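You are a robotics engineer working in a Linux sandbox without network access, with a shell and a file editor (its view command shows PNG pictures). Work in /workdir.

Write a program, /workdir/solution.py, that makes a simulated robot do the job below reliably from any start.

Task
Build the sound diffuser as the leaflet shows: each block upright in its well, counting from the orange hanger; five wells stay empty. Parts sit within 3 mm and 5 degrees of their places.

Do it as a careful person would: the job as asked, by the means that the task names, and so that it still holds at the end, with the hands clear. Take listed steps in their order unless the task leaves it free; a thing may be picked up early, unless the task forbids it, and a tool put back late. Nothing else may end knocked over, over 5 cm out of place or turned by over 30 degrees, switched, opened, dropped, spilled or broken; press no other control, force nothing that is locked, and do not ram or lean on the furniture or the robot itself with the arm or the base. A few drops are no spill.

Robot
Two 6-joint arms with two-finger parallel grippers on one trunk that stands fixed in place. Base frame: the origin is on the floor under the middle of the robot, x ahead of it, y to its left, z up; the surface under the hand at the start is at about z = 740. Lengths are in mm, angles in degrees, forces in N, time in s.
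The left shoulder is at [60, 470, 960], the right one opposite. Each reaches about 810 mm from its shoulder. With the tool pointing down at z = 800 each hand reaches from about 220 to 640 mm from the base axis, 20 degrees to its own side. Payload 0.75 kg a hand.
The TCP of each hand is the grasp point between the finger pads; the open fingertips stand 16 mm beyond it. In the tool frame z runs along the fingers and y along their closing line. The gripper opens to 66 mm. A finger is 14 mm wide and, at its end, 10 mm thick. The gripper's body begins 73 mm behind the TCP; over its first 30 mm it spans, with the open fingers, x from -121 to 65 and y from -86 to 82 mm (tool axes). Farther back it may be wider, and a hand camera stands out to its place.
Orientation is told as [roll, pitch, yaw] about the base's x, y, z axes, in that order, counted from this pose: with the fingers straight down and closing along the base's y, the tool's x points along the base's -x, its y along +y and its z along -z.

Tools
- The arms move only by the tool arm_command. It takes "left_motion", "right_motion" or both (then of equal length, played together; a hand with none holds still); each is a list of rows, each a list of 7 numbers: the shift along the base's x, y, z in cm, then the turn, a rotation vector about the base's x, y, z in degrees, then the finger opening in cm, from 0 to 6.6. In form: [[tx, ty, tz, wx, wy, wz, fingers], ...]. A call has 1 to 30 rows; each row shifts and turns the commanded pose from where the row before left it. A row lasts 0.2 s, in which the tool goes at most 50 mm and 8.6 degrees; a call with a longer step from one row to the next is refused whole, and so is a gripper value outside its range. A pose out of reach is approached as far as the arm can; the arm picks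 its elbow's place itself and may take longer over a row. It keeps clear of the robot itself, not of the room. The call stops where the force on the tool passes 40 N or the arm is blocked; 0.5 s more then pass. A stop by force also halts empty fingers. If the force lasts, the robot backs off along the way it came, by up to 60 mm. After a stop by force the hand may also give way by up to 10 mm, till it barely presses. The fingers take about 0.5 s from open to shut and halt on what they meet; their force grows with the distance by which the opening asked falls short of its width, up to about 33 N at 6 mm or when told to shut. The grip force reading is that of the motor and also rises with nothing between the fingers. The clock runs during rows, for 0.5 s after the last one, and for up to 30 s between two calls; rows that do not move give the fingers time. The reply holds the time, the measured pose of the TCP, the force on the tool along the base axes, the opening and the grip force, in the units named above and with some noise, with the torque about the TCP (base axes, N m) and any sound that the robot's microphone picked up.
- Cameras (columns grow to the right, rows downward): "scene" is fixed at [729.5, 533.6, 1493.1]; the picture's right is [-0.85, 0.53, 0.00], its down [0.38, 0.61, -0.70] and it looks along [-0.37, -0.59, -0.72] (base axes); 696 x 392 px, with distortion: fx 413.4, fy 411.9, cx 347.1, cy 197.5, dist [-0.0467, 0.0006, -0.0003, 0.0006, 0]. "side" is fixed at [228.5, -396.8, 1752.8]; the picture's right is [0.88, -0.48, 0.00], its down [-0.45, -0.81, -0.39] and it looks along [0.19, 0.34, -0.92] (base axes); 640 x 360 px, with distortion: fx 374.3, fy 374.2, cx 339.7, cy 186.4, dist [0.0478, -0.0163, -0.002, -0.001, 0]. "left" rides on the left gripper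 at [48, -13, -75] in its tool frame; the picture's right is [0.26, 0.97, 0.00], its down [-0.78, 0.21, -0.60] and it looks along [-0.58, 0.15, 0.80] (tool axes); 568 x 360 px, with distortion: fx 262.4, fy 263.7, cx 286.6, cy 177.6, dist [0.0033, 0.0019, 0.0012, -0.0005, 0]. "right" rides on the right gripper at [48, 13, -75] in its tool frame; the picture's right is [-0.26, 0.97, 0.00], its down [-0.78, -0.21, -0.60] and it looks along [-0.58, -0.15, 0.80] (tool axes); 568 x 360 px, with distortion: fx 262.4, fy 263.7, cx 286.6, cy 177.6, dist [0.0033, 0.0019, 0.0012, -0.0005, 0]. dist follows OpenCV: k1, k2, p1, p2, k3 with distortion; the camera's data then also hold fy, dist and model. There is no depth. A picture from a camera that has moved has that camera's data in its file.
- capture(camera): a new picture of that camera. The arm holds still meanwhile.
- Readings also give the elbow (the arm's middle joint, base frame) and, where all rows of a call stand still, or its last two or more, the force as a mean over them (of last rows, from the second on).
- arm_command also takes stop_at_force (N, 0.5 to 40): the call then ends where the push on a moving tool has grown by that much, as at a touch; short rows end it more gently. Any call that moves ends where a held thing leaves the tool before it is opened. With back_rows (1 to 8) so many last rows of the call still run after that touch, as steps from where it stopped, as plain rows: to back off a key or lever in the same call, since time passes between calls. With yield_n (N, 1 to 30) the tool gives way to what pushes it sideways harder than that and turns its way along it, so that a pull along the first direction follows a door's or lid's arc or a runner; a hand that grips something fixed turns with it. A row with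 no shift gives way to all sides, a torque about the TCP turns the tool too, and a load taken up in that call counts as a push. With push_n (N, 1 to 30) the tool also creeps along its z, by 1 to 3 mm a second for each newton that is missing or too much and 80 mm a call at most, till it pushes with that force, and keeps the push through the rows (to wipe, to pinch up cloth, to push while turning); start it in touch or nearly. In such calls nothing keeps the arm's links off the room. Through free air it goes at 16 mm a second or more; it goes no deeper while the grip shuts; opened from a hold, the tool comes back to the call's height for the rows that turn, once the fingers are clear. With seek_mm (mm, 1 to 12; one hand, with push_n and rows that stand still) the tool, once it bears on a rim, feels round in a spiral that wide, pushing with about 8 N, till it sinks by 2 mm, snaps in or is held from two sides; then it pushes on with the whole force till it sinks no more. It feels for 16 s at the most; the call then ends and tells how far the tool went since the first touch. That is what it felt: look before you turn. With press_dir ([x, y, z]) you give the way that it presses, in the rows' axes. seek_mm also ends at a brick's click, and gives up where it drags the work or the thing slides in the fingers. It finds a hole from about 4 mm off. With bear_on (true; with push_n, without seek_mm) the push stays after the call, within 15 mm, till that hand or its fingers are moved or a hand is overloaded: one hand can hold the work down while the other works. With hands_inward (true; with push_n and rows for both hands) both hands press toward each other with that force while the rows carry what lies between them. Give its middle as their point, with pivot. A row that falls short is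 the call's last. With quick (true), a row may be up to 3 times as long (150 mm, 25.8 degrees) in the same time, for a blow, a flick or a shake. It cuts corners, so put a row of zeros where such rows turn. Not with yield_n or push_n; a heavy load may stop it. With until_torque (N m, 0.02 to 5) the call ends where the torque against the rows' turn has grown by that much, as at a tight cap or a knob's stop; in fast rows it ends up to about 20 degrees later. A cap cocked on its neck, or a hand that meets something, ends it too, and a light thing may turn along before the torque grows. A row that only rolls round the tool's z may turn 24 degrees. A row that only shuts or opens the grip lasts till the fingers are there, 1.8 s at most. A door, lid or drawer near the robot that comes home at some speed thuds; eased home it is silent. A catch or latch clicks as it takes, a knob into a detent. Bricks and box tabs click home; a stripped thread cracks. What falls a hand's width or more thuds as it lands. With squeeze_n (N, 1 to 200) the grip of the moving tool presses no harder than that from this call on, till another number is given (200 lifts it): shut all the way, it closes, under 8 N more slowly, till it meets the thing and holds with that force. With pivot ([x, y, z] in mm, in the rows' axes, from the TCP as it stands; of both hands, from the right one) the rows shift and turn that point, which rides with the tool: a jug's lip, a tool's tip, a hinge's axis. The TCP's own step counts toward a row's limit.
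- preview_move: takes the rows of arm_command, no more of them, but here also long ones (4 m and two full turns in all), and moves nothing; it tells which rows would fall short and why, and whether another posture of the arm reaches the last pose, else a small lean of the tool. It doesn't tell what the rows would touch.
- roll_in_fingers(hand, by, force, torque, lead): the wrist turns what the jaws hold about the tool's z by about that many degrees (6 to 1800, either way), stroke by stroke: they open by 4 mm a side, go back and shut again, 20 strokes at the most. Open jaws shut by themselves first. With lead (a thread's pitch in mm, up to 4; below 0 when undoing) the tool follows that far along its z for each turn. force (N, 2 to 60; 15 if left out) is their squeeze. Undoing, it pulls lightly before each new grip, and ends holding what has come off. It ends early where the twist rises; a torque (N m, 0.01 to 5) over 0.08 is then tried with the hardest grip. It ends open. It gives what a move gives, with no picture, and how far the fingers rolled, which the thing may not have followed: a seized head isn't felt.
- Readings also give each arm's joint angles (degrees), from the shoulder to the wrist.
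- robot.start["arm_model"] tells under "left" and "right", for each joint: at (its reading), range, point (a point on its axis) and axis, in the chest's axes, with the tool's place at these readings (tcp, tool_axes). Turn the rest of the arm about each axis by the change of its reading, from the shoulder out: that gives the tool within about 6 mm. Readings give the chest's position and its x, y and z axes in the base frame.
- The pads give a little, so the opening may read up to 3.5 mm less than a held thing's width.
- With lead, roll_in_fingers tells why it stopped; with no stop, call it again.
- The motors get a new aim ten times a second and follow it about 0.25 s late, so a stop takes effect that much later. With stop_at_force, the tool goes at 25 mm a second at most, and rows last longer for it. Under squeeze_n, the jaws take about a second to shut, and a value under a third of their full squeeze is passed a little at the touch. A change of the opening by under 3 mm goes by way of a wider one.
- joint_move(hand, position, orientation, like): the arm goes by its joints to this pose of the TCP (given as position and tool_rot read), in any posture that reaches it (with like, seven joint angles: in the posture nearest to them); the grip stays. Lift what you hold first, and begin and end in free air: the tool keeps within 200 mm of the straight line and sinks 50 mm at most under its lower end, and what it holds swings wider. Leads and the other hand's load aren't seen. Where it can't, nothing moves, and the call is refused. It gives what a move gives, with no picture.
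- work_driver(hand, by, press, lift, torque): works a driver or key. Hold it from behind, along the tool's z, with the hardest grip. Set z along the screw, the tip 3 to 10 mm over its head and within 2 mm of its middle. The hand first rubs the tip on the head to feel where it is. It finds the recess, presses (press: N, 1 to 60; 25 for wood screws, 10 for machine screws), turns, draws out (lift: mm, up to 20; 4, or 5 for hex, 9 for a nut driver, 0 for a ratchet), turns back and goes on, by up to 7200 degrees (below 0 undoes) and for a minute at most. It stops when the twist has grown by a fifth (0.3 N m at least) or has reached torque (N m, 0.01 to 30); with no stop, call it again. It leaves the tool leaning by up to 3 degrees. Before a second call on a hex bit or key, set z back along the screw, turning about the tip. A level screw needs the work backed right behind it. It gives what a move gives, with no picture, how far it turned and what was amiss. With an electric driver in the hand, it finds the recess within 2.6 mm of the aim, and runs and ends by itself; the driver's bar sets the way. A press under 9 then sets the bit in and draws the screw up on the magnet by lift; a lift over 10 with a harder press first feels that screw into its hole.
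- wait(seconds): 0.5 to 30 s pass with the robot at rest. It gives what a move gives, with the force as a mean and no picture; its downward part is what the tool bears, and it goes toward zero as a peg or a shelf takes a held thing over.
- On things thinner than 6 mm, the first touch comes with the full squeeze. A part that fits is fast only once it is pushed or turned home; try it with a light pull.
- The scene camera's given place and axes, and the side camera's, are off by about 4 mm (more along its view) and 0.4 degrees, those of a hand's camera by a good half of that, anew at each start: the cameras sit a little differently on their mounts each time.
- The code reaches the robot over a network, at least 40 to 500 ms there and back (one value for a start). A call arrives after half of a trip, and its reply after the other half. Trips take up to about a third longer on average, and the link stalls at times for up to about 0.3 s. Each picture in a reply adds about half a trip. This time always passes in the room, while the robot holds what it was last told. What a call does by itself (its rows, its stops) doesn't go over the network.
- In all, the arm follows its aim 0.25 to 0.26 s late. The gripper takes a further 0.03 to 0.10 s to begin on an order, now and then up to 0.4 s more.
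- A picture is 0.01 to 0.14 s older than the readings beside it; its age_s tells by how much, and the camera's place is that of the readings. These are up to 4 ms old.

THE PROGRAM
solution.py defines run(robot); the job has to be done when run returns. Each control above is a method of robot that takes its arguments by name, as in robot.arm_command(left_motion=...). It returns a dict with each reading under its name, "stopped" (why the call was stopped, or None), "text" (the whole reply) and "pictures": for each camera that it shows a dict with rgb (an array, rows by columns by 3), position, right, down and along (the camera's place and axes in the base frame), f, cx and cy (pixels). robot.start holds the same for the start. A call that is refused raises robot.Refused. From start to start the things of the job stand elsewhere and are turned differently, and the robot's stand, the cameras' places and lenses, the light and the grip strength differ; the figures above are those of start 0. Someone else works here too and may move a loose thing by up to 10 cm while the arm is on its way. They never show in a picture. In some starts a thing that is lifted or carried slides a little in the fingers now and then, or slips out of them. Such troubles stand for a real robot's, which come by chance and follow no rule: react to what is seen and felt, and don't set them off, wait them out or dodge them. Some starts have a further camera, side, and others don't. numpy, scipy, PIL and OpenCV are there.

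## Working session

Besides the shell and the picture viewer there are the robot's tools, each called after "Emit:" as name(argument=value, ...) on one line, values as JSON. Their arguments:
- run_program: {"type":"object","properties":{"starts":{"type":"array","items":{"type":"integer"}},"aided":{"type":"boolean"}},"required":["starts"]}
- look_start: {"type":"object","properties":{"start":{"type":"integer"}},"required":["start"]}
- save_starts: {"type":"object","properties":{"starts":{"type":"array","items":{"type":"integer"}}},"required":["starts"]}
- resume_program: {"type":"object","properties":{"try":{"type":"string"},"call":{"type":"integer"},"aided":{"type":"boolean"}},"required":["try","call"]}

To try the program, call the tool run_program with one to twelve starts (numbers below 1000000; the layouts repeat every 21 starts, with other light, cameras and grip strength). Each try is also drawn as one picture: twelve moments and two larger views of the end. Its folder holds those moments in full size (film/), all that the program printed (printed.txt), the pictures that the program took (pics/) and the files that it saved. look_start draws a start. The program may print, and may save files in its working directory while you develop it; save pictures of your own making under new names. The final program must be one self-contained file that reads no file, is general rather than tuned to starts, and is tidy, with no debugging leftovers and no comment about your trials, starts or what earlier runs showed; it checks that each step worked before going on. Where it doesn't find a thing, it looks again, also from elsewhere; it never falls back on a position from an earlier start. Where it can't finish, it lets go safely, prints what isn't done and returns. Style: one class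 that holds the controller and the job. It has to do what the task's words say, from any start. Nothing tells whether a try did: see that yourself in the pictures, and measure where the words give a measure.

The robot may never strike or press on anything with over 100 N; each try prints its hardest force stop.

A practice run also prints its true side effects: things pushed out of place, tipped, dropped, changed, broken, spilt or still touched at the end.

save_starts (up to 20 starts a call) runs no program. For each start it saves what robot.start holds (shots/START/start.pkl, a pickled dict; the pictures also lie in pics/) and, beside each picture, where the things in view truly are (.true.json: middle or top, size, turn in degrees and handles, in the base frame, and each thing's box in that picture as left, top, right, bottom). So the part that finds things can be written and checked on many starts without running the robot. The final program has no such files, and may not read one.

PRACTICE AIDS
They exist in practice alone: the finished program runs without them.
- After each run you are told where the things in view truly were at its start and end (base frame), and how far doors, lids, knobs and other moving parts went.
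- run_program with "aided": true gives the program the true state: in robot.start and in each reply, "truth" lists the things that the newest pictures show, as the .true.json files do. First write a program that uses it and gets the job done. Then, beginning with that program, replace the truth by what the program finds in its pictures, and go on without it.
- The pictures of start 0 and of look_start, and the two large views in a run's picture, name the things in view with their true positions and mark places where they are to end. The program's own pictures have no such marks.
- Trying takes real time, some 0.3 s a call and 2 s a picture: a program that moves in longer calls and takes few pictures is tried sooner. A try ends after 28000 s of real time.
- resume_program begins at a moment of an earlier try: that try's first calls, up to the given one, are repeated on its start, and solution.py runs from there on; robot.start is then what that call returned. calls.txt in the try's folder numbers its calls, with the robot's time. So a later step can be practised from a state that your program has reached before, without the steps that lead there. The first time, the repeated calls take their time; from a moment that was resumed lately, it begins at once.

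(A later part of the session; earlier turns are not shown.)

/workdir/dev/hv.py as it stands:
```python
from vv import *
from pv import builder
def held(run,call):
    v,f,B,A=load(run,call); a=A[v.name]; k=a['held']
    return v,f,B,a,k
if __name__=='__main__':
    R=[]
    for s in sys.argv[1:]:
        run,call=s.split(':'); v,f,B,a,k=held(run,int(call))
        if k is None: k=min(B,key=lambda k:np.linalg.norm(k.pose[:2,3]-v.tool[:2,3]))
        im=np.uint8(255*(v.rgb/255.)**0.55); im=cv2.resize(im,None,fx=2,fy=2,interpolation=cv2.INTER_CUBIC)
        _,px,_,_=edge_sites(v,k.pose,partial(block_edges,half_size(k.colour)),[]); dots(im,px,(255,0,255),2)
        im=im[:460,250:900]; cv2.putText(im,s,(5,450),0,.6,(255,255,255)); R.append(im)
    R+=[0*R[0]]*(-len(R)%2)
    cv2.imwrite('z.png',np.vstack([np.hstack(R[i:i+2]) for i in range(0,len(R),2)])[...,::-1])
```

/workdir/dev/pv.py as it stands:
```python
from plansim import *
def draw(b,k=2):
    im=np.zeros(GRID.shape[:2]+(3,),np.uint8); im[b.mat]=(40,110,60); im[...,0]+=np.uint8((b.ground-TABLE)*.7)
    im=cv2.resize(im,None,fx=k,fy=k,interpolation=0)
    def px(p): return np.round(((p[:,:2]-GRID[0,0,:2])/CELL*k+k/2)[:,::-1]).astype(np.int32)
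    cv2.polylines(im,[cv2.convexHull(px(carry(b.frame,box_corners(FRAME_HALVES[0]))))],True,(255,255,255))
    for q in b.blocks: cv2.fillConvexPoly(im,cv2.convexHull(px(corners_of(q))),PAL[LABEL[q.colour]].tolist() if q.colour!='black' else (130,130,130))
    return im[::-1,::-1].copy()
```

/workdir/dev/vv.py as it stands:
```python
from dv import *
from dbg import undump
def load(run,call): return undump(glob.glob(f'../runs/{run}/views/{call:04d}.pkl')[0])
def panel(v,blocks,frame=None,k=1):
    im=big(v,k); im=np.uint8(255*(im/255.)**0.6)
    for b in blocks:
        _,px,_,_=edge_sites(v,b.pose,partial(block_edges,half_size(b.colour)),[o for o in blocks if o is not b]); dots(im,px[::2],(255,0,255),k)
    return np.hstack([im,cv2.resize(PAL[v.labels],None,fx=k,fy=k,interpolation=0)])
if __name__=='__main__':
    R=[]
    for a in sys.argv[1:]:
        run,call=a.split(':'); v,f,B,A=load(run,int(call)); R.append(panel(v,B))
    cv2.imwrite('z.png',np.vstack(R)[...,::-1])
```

```bash
cd /workdir/dev; grep -h -A12 -E "MOVE.*open (59|64)" ../runs/01[3-6]*/out.txt | grep -E "MOVE.*open (59|64)|gripped" | cut -c1-125 | grep -A1 MOVE | grep -v "^--" | sed 's/from.*//' | paste - - | sed 's/  */ /g' | head -30; python - <<'E'
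import glob,re
for f in sorted(glob.glob('../runs/016*/out.txt')):
    L=[l for l in open(f) if len(l.split())>1]
    for i,l in enumerate(L):
        if l.split()[1]=='MOVE': mv=' '.join(l.split()[2:6])
        if l.split()[1]=='slide':
            j=i+1
            while L[j].split()[1]=='down': j+=1
            if L[j].split()[1]!='upright':
                print(f[12:19],l.split()[0],mv,' | '.join(re.sub(r'rot \[.*?\]|back|depth','',' '.join(x.split()[2:])) for x in L[i-1:j]).replace('  ',' '))
E
```

```text
 400 MOVE yellow left tilt 40.0 open 59.0 	 407 gripped 37.0 lies [ 2.1 0. 3. -0.3 -0.6 0.1] fit [-1.8 -0.2 0.3 -0. -0.3 -0.3] 31 52
1389 MOVE yellow left tilt 60.0 open 64.0 	 276 MOVE yellow left tilt 0.0 open 59.0 
 285 gripped 39.0 lies [ 1.3 -0.7 0.9 -0.2 0.1 0.1] fit [-1.7 -0.8 -0.1 0. -0. 0.2] 23 63	 232 MOVE yellow right tilt -10.0 open 59.0 
 240 gripped 38.4 lies [ 1. 0.4 1.3 -0.1 -0. 0.1] fit [-2. 1.6 0.9 0. 0.1 -0. ] 21 63	 428 MOVE red right tilt 35.0 open 64.0 
 438 gripped 37.0 lies [ 0.7 -0.7 1.8 0.4 -0.4 0.1] fit [ 1.7 0.3 -1.5 -0.1 -0. 0. ] 14 66	 570 MOVE blue left tilt 55.0 open 59.0 
 579 gripped 36.9 lies [ 1.8 -0.3 3. 0.2 -0.3 0.3] fit [ 1.8 1.2 0.3 -0. -0. -0. ] 37 40	 356 MOVE red right tilt 40.0 open 59.0 
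 364 gripped 36.6 lies [-2. 1.2 0.5 0.1 0.5 0. ] fit [-3.2 -0.2 1.4 -0. -0.1 0.3] 49 64	 126 MOVE yellow right tilt 25.0 open 64.0 
 135 gripped 37.7 lies [ 1.8 0.4 2.9 0.2 -0.3 -0. ] fit [-4.2 1.8 0.8 0. 0. -0.1] 15 61	 417 MOVE red left tilt 47.5 open 64.0 
 427 gripped 37.2 lies [ 0.6 0.7 0.6 -0.3 0.1 0.3] fit [ 0.5 1.1 -0.3 0.1 -0.2 -0.4] 41 65	 401 MOVE red right tilt 0.0 open 64.0 
 409 gripped 37.2 lies [ 1.2 -0.5 0.6 -0.1 -0.1 0.1] fit [-3.1 -0. -0.4 0.1 -0.2 0. ] 13 76	
start17 292 yellow left tilt 35.0  [2.6 2. ] 2.7 F [-0.4 -0.9 2.9] | [-2.8 -0.4] 3.3 F [-1.9 0.1 3.2] | [-2.9 -0.2] 3.6 F [-5.3 4.1 12.2]
start17 325 red right tilt 50.0  [0.5 4.6] 2.9 F [-0.1 1.2 3.8] | [0.2 4.8] 3.1 F [-9.2 -7.7 6. ] | [-0.6 5.9] 3.2 F [-12.9 -8.4 11.2]
start17 334 red right tilt 50.0  [2. 2.2] 2.6 F [-4.2 -5.2 2.6] | [-0.9 1. ] 2.8 F [-5.6 -1.5 4.2] | [-0.9 2.3] 4.5 F [-5.7 -3.2 8. ] | [-2. 2.8] 4.7 F [-13.6 -12.3 11.5]
start17 690 black right tilt 45.0  [-0.2 3.9] 2.8 F [-0.1 -0.9 1.2] | [-2.4 1.3] 4.9 F [-9.9 -8.7 1.4] | [-3.2 1.4] 5.1 F [-9.5 -9.2 5.6] | [-6.7 1.8] 4.7 F [-9.5 -8.1 7.2] | [-11.2 1.4] 4.7 F [-2.1 -1.3 10.9]
start17 708 black right tilt 45.0  [1.5 2.2] 3.4 F [-6.4 -6.9 1.6] | [-2.2 -0.3] 3.5 F [-6.1 -5.4 1.4] | [-3.1 1.2] 4.7 F [-5.8 -3.2 4.6] | [-6.1 0.9] 4.3 F [-8.8 -7.1 7. ] | [-10.7 0.7] 4.3 F [-3.3 -1.9 8.6] | [-14. 0.8] 4.5 F [-3.4 -0.6 10.7]
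start17 886 black right tilt 20.0  [ 3.7 -1.3] 2.8 F [-0.3 0.8 3.8] | [ 2.3 -1.5] 4.1 F [ -5.6 -11.5 0.6] | [ 2.7 -3.2] 4.4 F [-1.7 -5.9 6.9] | [ 3. -6.6] 4.4 F [ 0.8 -2.7 8.5] | [ 3. -10.9] 4.8 F [ 0. -0.8 11.5]
start19 630 black right tilt 50.0  [1.4 2.3] 2.8 F [-5.4 -5.8 1.9] | [-2.7 -0.2] 3.1 F [-6.5 -4.3 1.8] | [-3.2 0.8] 5.0 F [-7.9 -5.7 5.7] | [-7.3 0.9] 4.6 F [-4.2 -1.8 7. ] | [-10.2 0.6] 4.3 F [-1.9 -0.4 9. ]
start20 200 yellow left tilt 20.0  [0.5 4.2] 3.3 F [ 3.7 -2.2 3.5] | [0.2 3.8] 3.3 F [-11. 10.2 3.3] | [-1. 3.8] 3.5 F [-10.4 8.1 5.9] | [-1.3 4.3] 3.8 F [-9.4 6.4 12.9]
start20 404 red right tilt 40.0  [0.7 3.1] 2.9 F [0.5 1.3 2.9] | [-0.4 1.6] 4.6 F [-15. -12.4 4.7] | [-1.2 1.8] 4.9 F [-8.7 -5.7 7.4] | [-2.9 2.5] 5.4 F [-9. -5.3 10.8]
start20 953 black left tilt 25.0  [-1.2 4.7] 2.8 F [ 1.8 -0.6 2.1] | [-1. 4.4] 3.9 F [-9.6 5.5 0.9] | [-2.6 4.7] 4.1 F [-0.1 -2. 7.2] | [-5.8 5. ] 4.3 F [-2.8 0.6 9. ]
start9/ 425 red right tilt 0.0  [3.4 0.9] 2.8 F [-2. -1.5 2.2] | [ 1.9 -0.4] 4.1 F [-11.6 -11.7 1.5] | [ 1.2 -0.4] 4.9 F [-2.5 -5. 6.5] | [ 1.6 -0.7] 5.3 F [-3.6 -6.5 11. ]
start9/ 534 blue left tilt 25.0  [ 4. -1.5] 2.7 F [ 1.1 -0.9 2.4] | [ 3.1 -2. ] 4.0 F [-3.9 8. 1.5] | [ 3.2 -4.6] 4.0 F [ 3.3 -0.6 4.8] | [ 3.3 -7.4] 4.3 F [-4.1 8.8 8.6] | [ 3.2 -12. ] 4.9 F [ 2. -0.6 10.6]
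start9/ 680 black right tilt 30.0  [4.2 0.5] 3.2 F [-1.6 -1.2 2.2] | [ 2.8 -2.7] 4.8 F [-2.5 -4. 0.2] | [ 3. -3.9] 4.9 F [-5.2 -6.2 5.5] | [ 3.7 -8.4] 4.7 F [2. 0.8 9.6]
```

```bash
cd /workdir/dev; python hv.py 016_start9:407 016_start9:409 016_start20:133 016_start20:135
```

```text
Traceback (most recent call last):
  File "/workdir/dev/hv.py", line 9, in <module>
    run,call=s.split(':'); v,f,B,a,k=held(run,int(call))
                                     ~~~~^^^^^^^^^^^^^^^
  File "/workdir/dev/hv.py", line 4, in held
    v,f,B,A=load(run,call); a=A[v.name]; k=a['held']
            ~~~~^^^^^^^^^^
  File "/workdir/dev/vv.py", line 3, in load
    def load(run,call): return undump(glob.glob(f'../runs/{run}/views/{call:04d}.pkl')[0])
                                      ~~~~~~~~~~~~~~~~~~~~~~~~~~~~~~~~~~~~~~~~~~~~~~~~^^^
IndexError: list index out of range
```

View /workdir/dev/z.png

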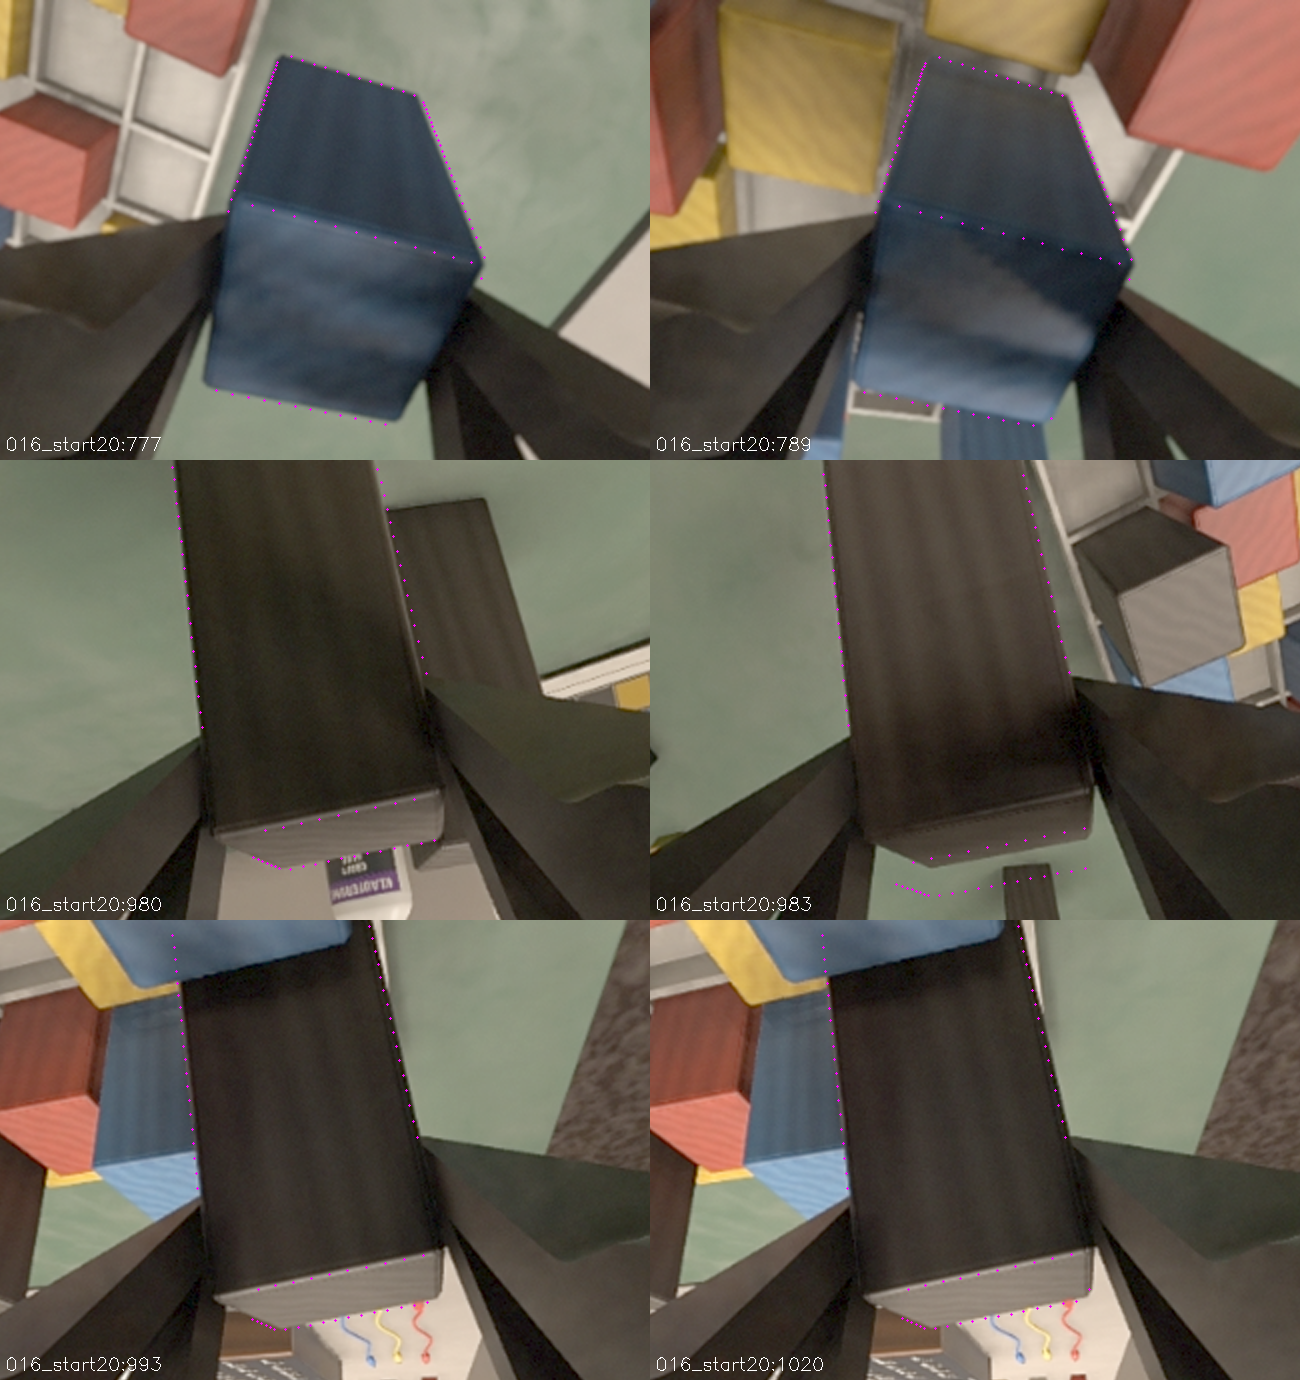

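```bash
cd /workdir/dev && wc -l src/*.py && cat src/a_geometry.py && cat build.py
```

```text
  277 src/a_geometry.py
  339 src/b_vision.py
  459 src/c_class.py
  366 src/d_job.py
 1441 total
"""Builds the sound diffuser: twenty blocks go upright into the wells of the frame, as the leaflet shows.

Each arm is calibrated on the frame's lattice with its own camera, so all places are known relative to the frame.
Lengths are in mm and angles in degrees; poses are 4 x 4 matrices.
"""
from functools import partial
from itertools import product
from types import SimpleNamespace as Record

import cv2
import numpy as np
from scipy.ndimage import gaussian_filter1d
from scipy.optimize import least_squares
from scipy.spatial.transform import Rotation

# The job: colours in the leaflet's order, and its plan from above, the hanger's row first.
HEIGHT = {'yellow': 30.0, 'red': 55.0, 'blue': 80.0, 'black': 105.0}
PLAN = (('blue', None, 'red', 'black', 'yellow'),
        ('yellow', 'black', 'blue', None, 'red'),
        ('black', 'red', None, 'yellow', 'blue'),
        (None, 'blue', 'yellow', 'red', 'black'),
        ('red', 'yellow', 'black', 'blue', None))
WELLS = {colour: [(row, line.index(colour)) for row, line in enumerate(PLAN)] for colour in HEIGHT}
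WIDTH, ROUNDING, SHRINK = 38.0, 2.0, 0.2
PITCH, WALL, DEPTH = 42.2, 3.0, 11.0
TABLE, RIM = 740.0, 769.0

# Every body is a box known by its colour: the blocks, the frame, its hanger, and the robot's stand with room round it.
SIZE = {'white': (214, 214, 29), 'orange': (24, 42, 29), 'grey': (600, 1200, 160),
        **{colour: (WIDTH, WIDTH, height) for colour, height in HEIGHT.items()}}
FRAME_PARTS = {'white': (0, 0, -14.5), 'orange': (119, 0, -14.5)}
STAND = (-100, 0, 775)

# Hands and their loads travel above this height.
FLOOR = 880.0

# A block enters its well lowest corner first: how it leans, how far back from the well's corner it starts, how deep it dips.
LEAN, SET_BACK, DIP = 6.0, 2.2, 2.5

# How often the job is taken up again after a trouble.
TROUBLES = 16
TROUBLES = 4  #DBG

# The map of the table.
CELL = 4.0
GRID = np.stack(np.meshgrid(np.arange(200, 1000, CELL), np.arange(-700, 700, CELL), [TABLE], indexing='ij'), -1)[:, :, 0]

# The robot.
SIDE = {'left': -1, 'right': 1}
UPPER_ARM, FOREARM, HAND = np.array([60.0, 0.0, 300.0]), 300.0, 199.7
REACH = 603.5
OPEN, AJAR, SHUT = 66.0, 54.0, 28.0
DOWN = np.diag([-1.0, 1.0, -1.0])
FINGER = np.array([(x, y, z) for z, xs, ys in ((16, (-5, 5), (0, 5)), (-35, (-18, 19), (0, 24)), (-55, (-20, 28), (0, 27)))
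                   for x in xs for y in ys], float)
# For keeping clear: sections through a finger (z, x from, x to, thickness), and boxes round the rail, two cameras and the wrist.
FINGER_SECTIONS = ((16, -7, 7, 10), (0, -10, 10, 14), (-17, -14, 15, 19), (-35, -19, 20, 24), (-73, -24, 32, 28))
HAND_BOXES = (((-27, 27), (-88, 88), (-106, -71)), ((25, 66), (-29, 29), (-106, -71)),
              ((-124, -25), (-30, 30), (-160, -88)), ((-40, 40), (-48, 48), (-240, -100)))
# Spread of an arm's errors: joint offsets, bending per N m, place and lean of its foot, camera place and turn on its mount.
ERROR_SPREAD = np.r_[[4.0] * 6, [0.6] * 4, [12.0] * 3, [0.6] * 2, 2.0, 2.0, 5.0, [0.25] * 3]

# How far each soft joint's order must lead it: per N m of gravity, and against friction.
SAG = np.array([0, -0.21, -0.25, -0.75, -0.35, 0])
FRICTION = np.array([0.3, 0.7, 0.42, 0.13, 0.1, 0.32])

# Postures for looking at the frame: heading toward the other arm's side, tilt and height of the TCP.
CALIBRATION = ((45, 0, 1010), (45, -18, 990), (0, 0, 960), (-30, 10, 930), (0, 30, 915), (20, -10, 910), (45, 35, 950),
               (45, 15, 905), (90, 30, 915), (90, 0, 960), (120, 0, 920), (70, -10, 905))

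# Looks over the table: ahead of the frame, toward the arm's own side, heading toward the other side, tilt.
SURVEY = ((-150, 50, 15, 5), (-130, 130, 80, -5), (-150, 280, 0, 0), (-110, 330, -55, 0), (40, 300, -45, 0), (170, 330, 0, 0),
          (20, 250, 40, -10), (180, 130, 20, 5))

# Looks at the frame past a held block: heading, tilt and how far to the side of the picture the frame lies.
GLANCES = ((-10, 0, 0.62), (20, 0, 0.62), (90, 0, -0.62), (-35, 5, 0.62), (60, -10, -0.62))

# Looks down between the blocks in the frame: where at, and with what heading.
INSPECTION = ((-60, 60, 20), (-60, -60, 20), (60, -60, 45), (60, 60, 45))

# Grips that the planner weighs, and what it charges for setting a block down on the way or moving another one aside.
# A block that is gripped askew turns square as the fingers close, which brings far ones within reach.
TILTS = np.r_[-50:-20:10, -20:45:5, 45:63:2.5, 65, 70]
SKEWS = (0, -10, 10, -20, 20)
RELAY_COST, BLOCKER_COST, SKEW_COST = 2.0, 2.6, 0.07

# Doubt about a block's pose along and about its own axes.
STANDING = (8, 8, 0.5, 0.01, 0.01, 15)
FALLEN = (8, 8, 8, 10, 10, 10)
GRIPPED = (4, 2, 2, 0.2, 0.3, 0.5)
HELD = (2, 0.3, 2, 0.2, 1.8, 0.3)
SEATED = (1.5, 1.5, 5, 3, 3, 2)

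# The turns that leave a block as it is.
SYMMETRIES = np.array([[[cos, -sin * flip, 0, 0], [sin, cos * flip, 0, 0], [0, 0, flip, 0], [0, 0, 0, 1]]
                       for flip in (1, -1) for cos, sin in ((1, 0), (0, 1), (-1, 0), (0, -1))], float)

MAT, OTHER, HIDDEN = 0, 5, 6
LABEL = {colour: index + 1 for index, colour in enumerate(HEIGHT)}


# ---------------------------------------------------------------------------------------------------- geometry

def spin(axis, angle):
    """Rotation matrices about a coordinate axis."""
    angle = np.radians(angle)
    i, j = (axis + 1) % 3, (axis + 2) % 3
    rot = np.zeros(np.shape(angle) + (3, 3))
    rot[..., axis, axis] = 1
    rot[..., i, i] = rot[..., j, j] = np.cos(angle)
    rot[..., j, i] = np.sin(angle)
    rot[..., i, j] = -np.sin(angle)
    return rot


def pose(place=(0, 0, 0), rot=np.eye(3)):
    out = np.zeros(np.broadcast_shapes(np.shape(place)[:-1], rot.shape[:-2]) + (4, 4))
    out[..., :3, :3], out[..., :3, 3], out[..., 3, 3] = rot, place, 1
    return out


def twist_pose(twist):
    """Pose from a shift and a rotation vector."""
    twist = np.asarray(twist, float)
    return pose(twist[..., :3], Rotation.from_rotvec(np.radians(twist[..., 3:])).as_matrix())


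def pose_twist(frame):
    return np.concatenate([frame[..., :3, 3], np.degrees(Rotation.from_matrix(frame[..., :3, :3]).as_rotvec())], -1)


def inv(frame):
    rot = np.swapaxes(frame[..., :3, :3], -1, -2)
    return pose(-(rot @ frame[..., :3, 3:])[..., 0], rot)


def carry(frame, points):
    return np.asarray(points, float) @ np.swapaxes(frame[..., :3, :3], -1, -2) + frame[..., None, :3, 3]


def raised(frame, height):
    return pose(np.multiply.outer(height, (0, 0, 1))) @ frame


def tool_rot(yaw, tilt):
    """Fingers closing on a level line and leaning by tilt toward the heading yaw."""
    return spin(2, yaw) @ spin(1, -np.asarray(tilt, float)) @ DOWN


def between(start, end, share):
    """Poses on the straight way from start to end."""
    turn = Rotation.from_matrix(end[:3, :3] @ start[:3, :3].T).as_rotvec()
    return pose(start[:3, 3] + share[:, None] * (end[:3, 3] - start[:3, 3]),
                Rotation.from_rotvec(share[:, None] * turn).as_matrix() @ start[:3, :3])


def eased(count):
    return (1 - np.cos(np.pi * np.arange(1, count + 1) / count)) / 2


def grasp(colour, tilt):
    """Pose of the tool in an upright block's frame, gripping its top above the next lower colour."""
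    depth = 15.0 if colour == 'yellow' else 20.0
    cos, sin = np.cos(np.radians(tilt)), np.sin(np.radians(tilt))
    back = 7 * sin + np.clip(0.6 * (np.asarray(tilt) - 30), 0, 9)
    return pose(np.stack([-back, 0 * back, HEIGHT[colour] / 2 - depth + 16 * cos + 6 * abs(sin)], -1), tool_rot(0, tilt))


def heading(frame):
    return np.degrees(np.arctan2(frame[..., 1, 0], frame[..., 0, 0]))


def box_corners(half):
    return np.array(list(product((-1, 1), repeat=3))) * half


def half_size(colour):
    return np.array(SIZE[colour]) / 2


def corners_of(block):
    return carry(block.pose, box_corners(half_size(block.colour)))


def in_well(well, colour, quarter=0, corner=(0, 0), back=0.0, depth=DEPTH, lean=0.0):
    """Pose of a block on the frame, leaning over one lower corner that lies back from its place and depth under the rim."""
    toward = np.r_[corner, 0]
    tip = np.r_[(2 - np.array(well)) * PITCH + np.multiply(corner, WIDTH / 2 - back), -depth]
    return (twist_pose(np.r_[tip, -lean * toward[1], lean * toward[0], 0])
            @ pose((0, 0, HEIGHT[colour] / 2) - toward * WIDTH / 2, spin(2, 90 * np.asarray(quarter))))


def hand_parts(opening):
    """The corners of convex bodies that enclose the hand, in the tool's frame."""
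    rings = [[(x, opening / 2 + y, z) for x in xs for y in (0, thick)] for z, *xs, thick in FINGER_SECTIONS]
    finger = np.array([lower + upper for lower, upper in zip(rings, rings[1:])])
    return np.concatenate([finger, finger * [1, -1, 1], [list(product(*box)) for box in HAND_BOXES]])


def box_gaps(tools, parts, boxes, halves):
    """Gap between the hand at each of its poses and each box, at least."""
    local = inv(boxes) @ tools[:, None]
    gaps = np.full(local.shape[:2], 99.0)
    near = np.linalg.norm(local[..., :3, 3] - 80 * local[..., :3, 2], axis=-1) < 190 + np.linalg.norm(halves, axis=1)
    local, half = local[near], halves[near.nonzero()[1], None]
    points = carry(local, parts.swapaxes(0, 1).reshape(-1, 3)).reshape(len(local), 8, len(parts), 3)
    centre, extent = inv(local)[:, None, :3, 3], half @ abs(local[:, :3, :3])
    gaps[near] = np.max([points.min(1) - half, -half - points.max(1),
                         parts.min(1) - centre - extent, centre - extent - parts.max(1)], axis=(0, 3)).min(1)
    return gaps


# -------------------------------------------------------------------------------------------------- kinematics

def links(q):
    """Joint axes and joint places relative to the shoulder, and the tool's rotation."""
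    waist = spin(2, q[..., 0])
    upper = waist @ spin(1, q[..., 1])
    fore = upper @ spin(1, q[..., 2])
    rolled = fore @ spin(2, q[..., 3])
    tool = rolled @ spin(1, q[..., 4]) @ spin(2, q[..., 5])
    elbow = upper @ UPPER_ARM
    wrist = elbow + fore[..., 2] * FOREARM
    axes = np.stack([waist[..., 2], waist[..., 1], waist[..., 1], fore[..., 2], rolled[..., 1], tool[..., 2]], -2)
    return axes, np.stack([0 * elbow, 0 * elbow, elbow, wrist, wrist, wrist], -2), tool


def forward(shoulder, q):
    _, places, tool = links(q)
    return pose(shoulder + places[..., 5, :] + tool[..., 2] * HAND, tool)


def arm_angles(wrist):
    """Waist, shoulder and elbow angles for a place of the wrist relative to the shoulder, elbow up."""
    upper, kink = np.linalg.norm(UPPER_ARM), np.arctan2(UPPER_ARM[0], UPPER_ARM[2])
    bend = np.arccos(np.clip(((wrist ** 2).sum(-1) - upper ** 2 - FOREARM ** 2) / (2 * upper * FOREARM), -1, 1))
    lean = np.arctan2(np.hypot(wrist[..., 0], wrist[..., 1]), wrist[..., 2])
    lean = lean - np.arctan2(FOREARM * np.sin(bend), upper + FOREARM * np.cos(bend))
    return np.degrees(np.stack([np.arctan2(wrist[..., 1], wrist[..., 0]), lean - kink, bend + kink], -1))


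def backward(shoulder, tool):
    q = arm_angles(tool[..., :3, 3] - tool[..., :3, 2] * HAND - shoulder)
    rest = np.swapaxes(spin(2, q[..., 0]) @ spin(1, q[..., 1] + q[..., 2]), -1, -2) @ tool[..., :3, :3]
    wrist = [np.arctan2(rest[..., 1, 2], rest[..., 0, 2]), np.arccos(np.clip(rest[..., 2, 2], -1, 1)),
             np.arctan2(rest[..., 2, 1], -rest[..., 2, 0])]
    return np.concatenate([q, np.degrees(np.stack(wrist, -1))], -1)


def gravity(q, load=0.0):
    """Torque (N m) that the arm's weight and a load (kg) put on each joint."""
    axes, places, tool = links(q)
    elbow, wrist = places[..., 2, :], places[..., 3, :]
    masses = ((0.8, elbow / 2, 2), (0.75, 0.4 * elbow + 0.6 * wrist, 3), (0.9, wrist + tool @ [-15.0, 0, 90], 6),
              (np.asarray(load)[..., None], wrist + tool[..., 2] * HAND, 6))
    return sum(mass * (np.cross(centre[..., None, :] - places, [0, 0, -9.81e-3]) * axes).sum(-1) * (np.arange(6) < count)
               for mass, centre, count in masses)


def joint_errors(errors, q, load):
    return errors[:6] + np.r_[0, errors[6:10], 0] * gravity(q + errors[:6], load)


def foot(shoulder, errors):
    return twist_pose(np.r_[shoulder + errors[10:13], errors[13:15], 0])


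def correction(shoulder, errors, q, load):
    """What takes a pose as the motors read it to the true one."""
    return foot(shoulder, errors) @ forward(0, q + joint_errors(errors, q, load)) @ inv(forward(shoulder, q))


def jacobian(shoulder, q, frame):
    """Twist of a frame that rides on the tool, in its own axes, for one degree of each joint."""
    axes, places, _ = links(q)
    rot = frame[:3, :3]
    return np.r_[(np.radians(np.cross(axes, frame[:3, 3] - shoulder - places)) @ rot).T, (axes @ rot).T]
import glob,sys
src=''.join(open(f).read() for f in sorted(glob.glob('/workdir/dev/src/*.py')))
dev=src.replace('from functools import partial',"import sys; sys.path.insert(0,'/workdir/dev')\nfrom dbg import trace, keep, dump, servo, Tape\nfrom functools import partial",1).replace('DiffuserBuilder(robot).build()','DiffuserBuilder(Tape(robot)).build()')
open('/workdir/dev/core.py','w').write(dev)
if 'dev' in sys.argv: open('/workdir/solution.py','w').write(dev)
if 'final' in sys.argv:
    out=''.join(l for l in src.splitlines(True) if '#DBG' not in l)
    while '\n\n\n ' in out: out=out.replace('\n\n\n ','\n\n ')
    open('/workdir/solution.py','w').write(out)
```

```bash
cd /workdir/dev && cat src/b_vision.py
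```

```text
# ------------------------------------------------------------------------------------------------------ vision

def camera_pose(picture):
    u, _, vt = np.linalg.svd(np.array([picture['right'], picture['down'], picture['along']], float).T)
    return pose(picture['position'], u @ vt)


def undistorted(picture):
    lens = np.array([[picture['f'], 0, picture['cx']], [0, picture.get('fy', picture['f']), picture['cy']], [0, 0, 1]])
    rgb = np.ascontiguousarray(picture['rgb'])
    maps = cv2.initUndistortRectifyMap(lens, np.array(picture.get('dist', [0] * 5), float), None, lens,
                                       rgb.shape[1::-1], cv2.CV_32FC1)
    return cv2.remap(rgb, *maps, cv2.INTER_CUBIC, borderMode=cv2.BORDER_REPLICATE), lens


def to_pixels(view, local):
    return local[..., :2] / np.maximum(local[..., 2:], 1.0) * np.diag(view.lens)[:2] + view.lens[:2, 2]


def project(view, points):
    return to_pixels(view, (points - view.pose[:3, 3]) @ view.pose[:3, :3])


def sample(image, pixels, outside=None):
    """Interpolated values of an image; with outside, the nearest values and that one beyond the border."""
    flat = np.clip(pixels, -1e4, 1e4).reshape(-1, 2).astype(np.float32)
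    padded = np.r_[flat, np.zeros((1024 - len(flat) % 1024, 2), np.float32)].reshape(-1, 1024, 2)
    if outside is None:
        values = cv2.remap(image, padded, None, cv2.INTER_LINEAR, borderMode=cv2.BORDER_REPLICATE)
    else:
        values = cv2.remap(image, padded, None, cv2.INTER_NEAREST, borderValue=outside)
    return values.reshape((-1,) + image.shape[2:])[:len(flat)].reshape(pixels.shape[:-1] + image.shape[2:])


def on_map(layer, points):
    return sample(layer.astype(np.float32), ((points[..., :2] - GRID[0, 0, :2]) / CELL)[..., ::-1])


def disc(radius):
    return cv2.getStructuringElement(cv2.MORPH_ELLIPSE, (2 * int(radius / CELL) + 1,) * 2)


def paint(image, view, points, value):
    """Fills the outline of a convex body."""
    hull = cv2.convexHull(np.round(np.clip(project(view, points), -2e4, 2e4) * 8).astype(np.int32))
    cv2.fillConvexPoly(image, hull, value, shift=3)


def log_colours(rgb):
    return np.log(cv2.GaussianBlur(rgb.astype(np.float32), (0, 0), 0.8) + 3)


def mat_samples(rgb):
    colours = log_colours(rgb)[::4, ::4].reshape(-1, 3)
    red, green, blue = colours.T
    return colours[(red < green - 0.04) & (blue < green - 0.05) & (green > 3.6) & (green < 5.3)]


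def classify(rgb, mat):
    """Labels each pixel by its colour relative to that of the green mat."""
    colours = log_colours(rgb) - mat
    light = colours[..., 1]
    red, blue = colours[..., 0] - light, colours[..., 2] - light
    labels = np.full(light.shape, OTHER, np.uint8)
    labels[(abs(red) < 0.13) & (abs(blue) < 0.15) & (light < 0.45)] = MAT
    labels[(light < -0.9) | ((red > 0.13) & (blue > -0.15) & (light < 0.05))] = LABEL['black']
    labels[(blue < -0.33) & (red > 0) & (red < 0.6)] = LABEL['yellow']
    labels[(red > 0.6) & (blue > -0.38)] = LABEL['red']
    labels[(blue > 0.25) & (blue > red + 0.2)] = LABEL['blue']
    return labels


def hidden_by(eye, points, blocks):
    """Which points lie behind one of the blocks."""
    hidden = np.zeros(len(points), bool)
    for block in blocks:
        back, half = inv(block.pose), half_size(block.colour) + 1.0
        start = carry(back, [eye])
        way = carry(back, points) - start + 1e-9
        near, far = (-np.sign(way) * half - start) / way, (np.sign(way) * half - start) / way
        hidden |= np.maximum(near.max(1), 0) < np.minimum(far.min(1), 1)
    return hidden


def lattice_edges(eye):
    """Points on the edges of the frame's walls that show from eye, their tangents and their ways toward the dark."""
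    axis, line, face, cell, along, low = np.array(list(product(
        (0, 1), np.arange(-2.5, 3), (-1, 1), range(-2, 3), np.array([-0.28, 0, 0.28]) * PITCH, (0, 1)))).T
    across, tangent = np.eye(3)[axis.astype(int)], np.eye(3)[1 - axis.astype(int)]
    points = across * (line * PITCH + face * WALL / 2)[:, None] + tangent * (cell * PITCH + along)[:, None]
    points[:, 2] = -DEPTH * low
    rise = (eye - points) * DEPTH / (eye - points)[:, 2:]
    out = (rise * across).sum(1) * face
    sharp = np.linalg.norm(eye - points, axis=1) * np.hypot(out, DEPTH) / DEPTH < 280
    floor_shows = (abs(line + 0.1 * face) < 2.5) & (out > 2.5) & (out < 35) & (abs((rise * tangent).sum(1) + along) < 17)
    keep = np.where(low, floor_shows, sharp | (out > 0))
    return points[keep], tangent[keep], (across * (face * (1 - 2 * low))[:, None])[keep], np.ones(keep.sum(), bool)


def block_edges(half, eye):
    """Points on a block's rounded edges that show from eye, their tangents, their ways outward, and which are on the outline."""
    parts = []
    for axis, a, b in product(range(3), (-1, 1), (-1, 1)):
        tangent, first, second = np.roll(np.eye(3), -axis, 0) * [[1], [a], [b]]
        centre = (first + second) * (half - SHRINK - ROUNDING)
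        shown = [(eye - centre) @ face > ROUNDING for face in (first, second)]
        if any(shown):
            bulge = first + second if all(shown) else np.cross(tangent, eye - centre)
            bulge = bulge / np.linalg.norm(bulge) * np.sign(bulge @ (first + second))
            along = np.linspace(3 - half[axis], half[axis] - 3, int(half[axis] / 1.5))[:, None]
            common = np.r_[tangent, first - second if all(shown) else bulge, not all(shown)]
            parts.append(np.c_[centre + ROUNDING * bulge + along * tangent, np.tile(common, (len(along), 1))])
    table = np.concatenate(parts)
    return table[:, :3], table[:, 3:6], table[:, 6:9], table[:, 9] > 0


def edge_sites(view, frame, edges, others):
    """Where a body's edges should be in a picture, leaving out those that are hidden."""
    points, tangents, ways, outline = edges(carry(inv(frame), [view.pose[:3, 3]])[0])
    world = carry(frame, points)
    pixels = project(view, world)
    tangent = project(view, carry(frame, points + 0.5 * tangents)) - pixels
    normal = tangent[:, ::-1] * [-1, 1] / (np.linalg.norm(tangent, axis=1, keepdims=True) + 1e-9)
    normal *= np.sign(((project(view, carry(frame, points + 0.5 * ways)) - pixels) * normal).sum(1, keepdims=True))
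    keep = ((world - view.pose[:3, 3]) @ view.pose[:3, 2] > 15) & (sample(view.labels, pixels, HIDDEN) != HIDDEN)
    keep[keep] = ~hidden_by(view.pose[:3, 3], world[keep], others)
    return points[keep], pixels[keep], normal[keep], outline[keep]


def edge_offsets(image, pixels, normal, reach):
    """Offset and strength of the strongest edge across each site: a fall in a grey image, any step in a coloured one."""
    steps = np.arange(-reach - 1, reach + 1.01, 0.5)
    grid = (pixels[:, None, None] + normal[:, None, None] * steps[:, None, None]
            + (normal[:, ::-1] * [-1, 1])[:, None, None] * np.arange(-2, 3)[:, None])
    slope = -2 * gaussian_filter1d(sample(image, grid).mean(2), 1.2, axis=1, order=1, mode='nearest')
    if slope.ndim == 3:
        slope = np.linalg.norm(slope, axis=2)
    best, rows = slope[:, 2:-2].argmax(1) + 2, np.arange(len(slope))
    before, peak, after = slope[rows, best - 1], slope[rows, best], slope[rows, best + 1]
    offset = steps[best] + 0.5 * np.clip(0.5 * (before - after) / np.minimum(before - 2 * peak + after, -1e-6), -1, 1)
    return offset, peak * ((peak >= before) & (peak >= after))


def align(frame, spread, edges, views, stages, others):
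    """Fits a body's pose to its edges in the views.

    spread is the doubt about frame along and about its own axes. Each stage is (one image per view, reach in pixels,
    strength of a clear edge). Bright things look a little larger than they are, so that is fitted as well.
    """
    prior, back, swell = np.diag(1 / np.r_[spread, 0.5] ** 2), inv(frame), 0.0
    fit = Record(pose=frame, cov=np.diag(np.square(spread)), shown=0, matched=0)
    for images, reach, clear in stages:
        sites, fit.shown, fit.matched = [], 0, 0
        for view, image in zip(views, images):
            points, pixels, normal, outline = edge_sites(view, fit.pose, edges, others)
            use = outline | (image.ndim == 3)
            if use.any():
                offset, strength = edge_offsets(image, pixels[use], normal[use], reach)
                sites.append((view, points[use], normal[use], (pixels[use] * normal[use]).sum(1) + offset,
                              np.minimum(strength / clear, 1) * (strength > clear / 4), outline[use]))
        if not sites:
            return fit
        weight, outline = (np.concatenate([site[k] for site in sites]) for k in (4, 5))
        for _ in range(4):
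            frames = fit.pose @ twist_pose(np.r_[np.zeros((1, 6)), 0.01 * np.eye(6)])
            gaps = np.concatenate([found - (project(view, carry(frames, points)) * normal).sum(-1)
                                   for view, points, normal, found, _, _ in sites], 1)
            gap, slope = gaps[0] - swell * outline, np.c_[(gaps[0] - gaps[1:]).T / 0.01, outline]
            trust = weight / (1 + (4 * gap / reach) ** 2) / 0.6 ** 2
            cov = np.linalg.inv(slope.T @ (slope * trust[:, None]) + prior)
            step = cov @ (slope.T @ (trust * gap) - prior @ np.r_[pose_twist(back @ fit.pose), swell])
            fit.pose, fit.cov, swell = fit.pose @ twist_pose(step[:6]), cov[:6, :6], swell + step[6]
        fit.shown, fit.matched = len(gap), int(((abs(gap) < 0.8) & (weight > 0)).sum())
    return fit


def frame_from_above(view):
    """Best match of the empty frame in a fixed camera's picture: score and pose."""
    cell, span = 2.0, 75
    xs, ys = np.arange(150, 820, cell), np.arange(-450, 450, cell)
    plan = sample(view.rgb.min(2).astype(np.float32), project(view, np.dstack([*np.meshgrid(xs, ys, indexing='ij'),
                                                                              np.full((len(xs), len(ys)), RIM)])))
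    grid = np.dstack(np.meshgrid(*[np.arange(-span, span + 1) * cell] * 2, indexing='ij'))
    best = (-1.0, None)
    for yaw in np.arange(-44, 46, 2.0):
        local = grid @ spin(2, yaw)[:2, :2]
        off_wall = abs(local % PITCH - PITCH / 2).min(2)
        template = (abs(local).max(2) < 2.5 * PITCH + WALL / 2) * (0.6 + np.exp(-off_wall ** 2 / 8))
        _, score, _, (j, i) = cv2.minMaxLoc(cv2.matchTemplate(plan, template.astype(np.float32), cv2.TM_CCOEFF_NORMED))
        if score > best[0]:
            best = (score, pose((xs[i + span], ys[j + span], RIM), spin(2, yaw)))
    return best


def lattice_lines(*places):
    return PITCH * np.array([(place, along)[::order] + (0,) for order, place, along
                             in product((1, -1), places, np.arange(-2.25, 2.5, 0.5))])


def search_lattice(view, frame, cov, blocks, rng):
    """Rough pose of the frame and the blocks in it in a hand's picture, by a narrowing random search within the doubt cov."""
    grey = cv2.GaussianBlur(view.rgb.min(2).astype(np.float32), (0, 0), 0.7)
    ridges = cv2.morphologyEx(grey, cv2.MORPH_TOPHAT, np.ones((9, 9), np.uint8)) * (view.labels == OTHER)
    ridges = np.minimum(ridges / (np.percentile(ridges[view.labels == OTHER], 85) + 1), 1).astype(np.float32)
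    pale = (view.labels == OTHER).astype(np.float32) - (view.labels == MAT)
    cues = [(ridges, lattice_lines(*np.arange(-2.5, 3))), (pale, lattice_lines(-2.3, 2.3)), (-pale, lattice_lines(-2.75, 2.75))]
    cues = [(image, points[~hidden_by(view.pose[:3, 3], carry(frame, points), blocks)]) for image, points in cues]
    for block in blocks:
        top = carry(inv(frame) @ block.pose, box_corners((13, 13, HEIGHT[block.colour] / 2))[1::2])
        cues.append((2 * (view.labels == LABEL[block.colour]).astype(np.float32), top))
    root, eye = np.linalg.cholesky(cov), inv(view.pose)
    best = np.zeros((1, 6))
    for scale, count, keep, blur, share in ((1.2, 4000, 30, 6, 0), (0.3, 100, 30, 3, 1), (0.15, 100, 20, 2, 2),
                                            (0.08, 100, 10, 1.5, 3), (0.04, 100, 3, 1, 4), (0.015, 100, 1, 1, 4)):
        tries = (best[:, None] + scale * rng.normal(size=(len(best), count, 6))).reshape(-1, 6)
        local = eye @ frame @ twist_pose(tries @ root.T)
        scores = [sample(cv2.GaussianBlur(image, (0, 0), blur), to_pixels(view, carry(local, points))).sum(1) for image, points in cues]
        best = tries[np.argsort(0.5 * (tries ** 2).sum(1) - share * scores[0] - sum(scores[1:]))[:keep]]
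    return frame @ twist_pose(best[0] @ root.T)


def fit_lattice(view, frame, spread, others):
    grey = [view.rgb.mean(2, dtype=np.float32)]
    return align(frame, spread, lattice_edges, [view], [(grey, reach, 15) for reach in (4, 2.5, 1.5, 1.5)], others)


def outline_votes(block, views, others):
    """How many points on a block's outline the pictures bear out, and how many they speak against."""
    own, agree, deny = LABEL[block.colour], 0, 0.0
    for view in views:
        _, pixels, normal, outline = edge_sites(view, block.pose, partial(block_edges, half_size(block.colour)), others)
        inner, outer = (sample(view.labels, (pixels + step * normal)[outline], HIDDEN) for step in (-2.5, 2.5))
        agree += ((inner == own) & (outer != own)).sum()
        deny += ((inner == MAT) | (inner == OTHER)).sum() + 0.3 * ((inner != HIDDEN) & ((inner != own) | (outer == own))).sum()
    return agree, deny


def fit_block(block, spread, views, others, reaches=(6, 3)):
    """Fits a block to its colour's outline within these reaches, then to its edges; sure tells if the pictures bear it out."""
    half, own = half_size(block.colour), LABEL[block.colour]
    masks = [cv2.GaussianBlur((view.labels == own).astype(np.float32), (0, 0), 0.7) for view in views]
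    colours = [np.sqrt(view.rgb.astype(np.float32)) for view in views]
    stages = [(masks, reach, 0.25) for reach in reaches] or [(colours, 5, 0.6), (colours, 3, 0.6)]
    fit = align(block.pose, spread, partial(block_edges, half), views, stages + [(colours, 2, 0.6), (colours, 1.5, 0.6)], others)
    labels = []
    for view in views:
        inner = carry(fit.pose, edge_sites(view, fit.pose, partial(block_edges, half), others)[0] * (1 - 3 / half))
        labels += list(sample(view.labels, project(view, inner[~hidden_by(view.pose[:3, 3], inner, others)]), HIDDEN))
    labels = np.array(labels)
    fit.coloured = (labels == own).sum() / max((labels != HIDDEN).sum(), 1)  #DBG
    fit.sure = (labels == own).sum() > 0.55 * (labels != HIDDEN).sum() and fit.matched > max(12, 0.5 * fit.shown)
    return fit


def fit_held(block, spread, view, others, rng):
    """Fits a block between the fingers where it should be and, unless its edges match well there, from other starts too."""
    ends, best = box_corners(half_size(block.colour) * [0, 0, 1]), None
    for attempt in range(14):
        doubt = np.multiply(spread, [1, 0, 1, 0, 1, 0]) * min(attempt, 2)
        start = Record(colour=block.colour, pose=block.pose @ twist_pose(doubt * rng.normal(size=6)))
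        fit = fit_block(start, np.maximum(spread, doubt), [view], others, (12, 6, 3) if attempt % 2 else ())
        fit.slide = np.linalg.norm(carry(fit.pose - block.pose, ends), axis=1).max()
        fit.score = fit.matched / (fit.shown + 3) - 0.015 * fit.slide
        if best is None or fit.score > best.score + 0.04:
            best = fit
        if best.matched > 0.8 * best.shown:
            break
    best.attempt = attempt  #DBG
    best.sure = best.matched > max(15, 0.62 * best.shown)
    return best


def sees(view, point, margin=0):
    local = (point - view.pose[:3, 3]) @ view.pose[:3, :3]
    pixel = to_pixels(view, local)
    return local[2] > 15 and (pixel > -margin).all() and (pixel < np.add(view.labels.shape[::-1], margin)).all()


def worth_of(colour):
    """How much each label speaks for a block of this colour."""
    worth = np.zeros(HIDDEN + 1, np.float32)
    worth[[LABEL[colour], MAT, OTHER]] = 1, -2, -1
    return worth


def likely_places(views, colour, heights, allowed, count):
    """Places on the map where most pictures show this colour at all these heights."""
    levels = []
    for z in heights:
        labels = np.array([sample(view.labels, project(view, GRID[allowed] + [0, 0, z]), HIDDEN) for view in views])
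        levels.append(worth_of(colour)[labels].sum(0) / ((labels != HIDDEN).sum(0) + 1.5))
    score = np.zeros(allowed.shape, np.float32)
    score[allowed] = np.min(levels, 0) + levels[-1]
    score = cv2.blur(score, (7, 7))
    for _ in range(count):
        best = GRID[np.unravel_index(score.argmax(), score.shape)]
        if score.max() < 0.1:
            break
        yield best + [0, 0, np.mean(heights)]
        score[np.linalg.norm(GRID - best, axis=2) < 30] = -1


def nearest_views(views, point):
    return sorted((view for view in views if sees(view, point)), key=lambda view: np.linalg.norm(view.pose[:3, 3] - point))[:10]


def likeness(views, colour, poses):
    """How well the pictures' colours agree with a block at each of these poses."""
    probes = np.array([way for way in product((-1, 0, 1), repeat=3) if any(way[:2])]) * (half_size(colour) - 2)
    return sum(worth_of(colour)[sample(view.labels, project(view, carry(poses, probes)), HIDDEN)].sum(1) for view in views)


def fitted(colour, start, spread, views, others):
    block = Record(colour=colour, pose=start, well=None, spread=spread)
    block.pose = fit_block(block, spread, views, others).pose
    block.votes = outline_votes(block, views, others)
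    return block


def find_standing(views, colour, place, others):
    """The upright block that fits the pictures best near a place."""
    centre = np.r_[place[:2], TABLE + HEIGHT[colour] / 2]
    views = nearest_views(views, centre)
    tries = twist_pose([(*(centre + (x, y, 0)), 0, 0, yaw) for x, y, yaw in product(*[np.arange(-8, 9, 2)] * 2, range(0, 90, 10))])
    return fitted(colour, tries[likeness(views, colour, tries).argmax()], STANDING, views, others)


def find_fallen(views, colour, place, others, rng):
    """The block in any pose that fits the pictures best near a place, by a narrowing random search."""
    views = nearest_views(views, place)
    lying = rng.random(3000) < 0.75
    best = pose(place + np.outer(~lying, (0, 0, HEIGHT[colour] - WIDTH)) / 2, spin(2, rng.uniform(0, 180, 3000)) @ spin(1, 90.0 * lying))
    for scale, count, keep in ((10, 2, 30), (5, 100, 20), (3, 100, 10), (1.5, 100, 3), (0.8, 100, 1)):
        tries = (best[:, None] @ twist_pose(scale * rng.normal(size=(len(best) * count, 6))).reshape(-1, count, 4, 4)).reshape(-1, 4, 4)
        tries = tries[carry(tries, box_corners(half_size(colour)))[..., 2].min(1) > TABLE - 2 - scale]
        best = tries[np.argsort(-likeness(views, colour, tries))[:keep]]
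    return fitted(colour, best[0], FALLEN, views, others)
```

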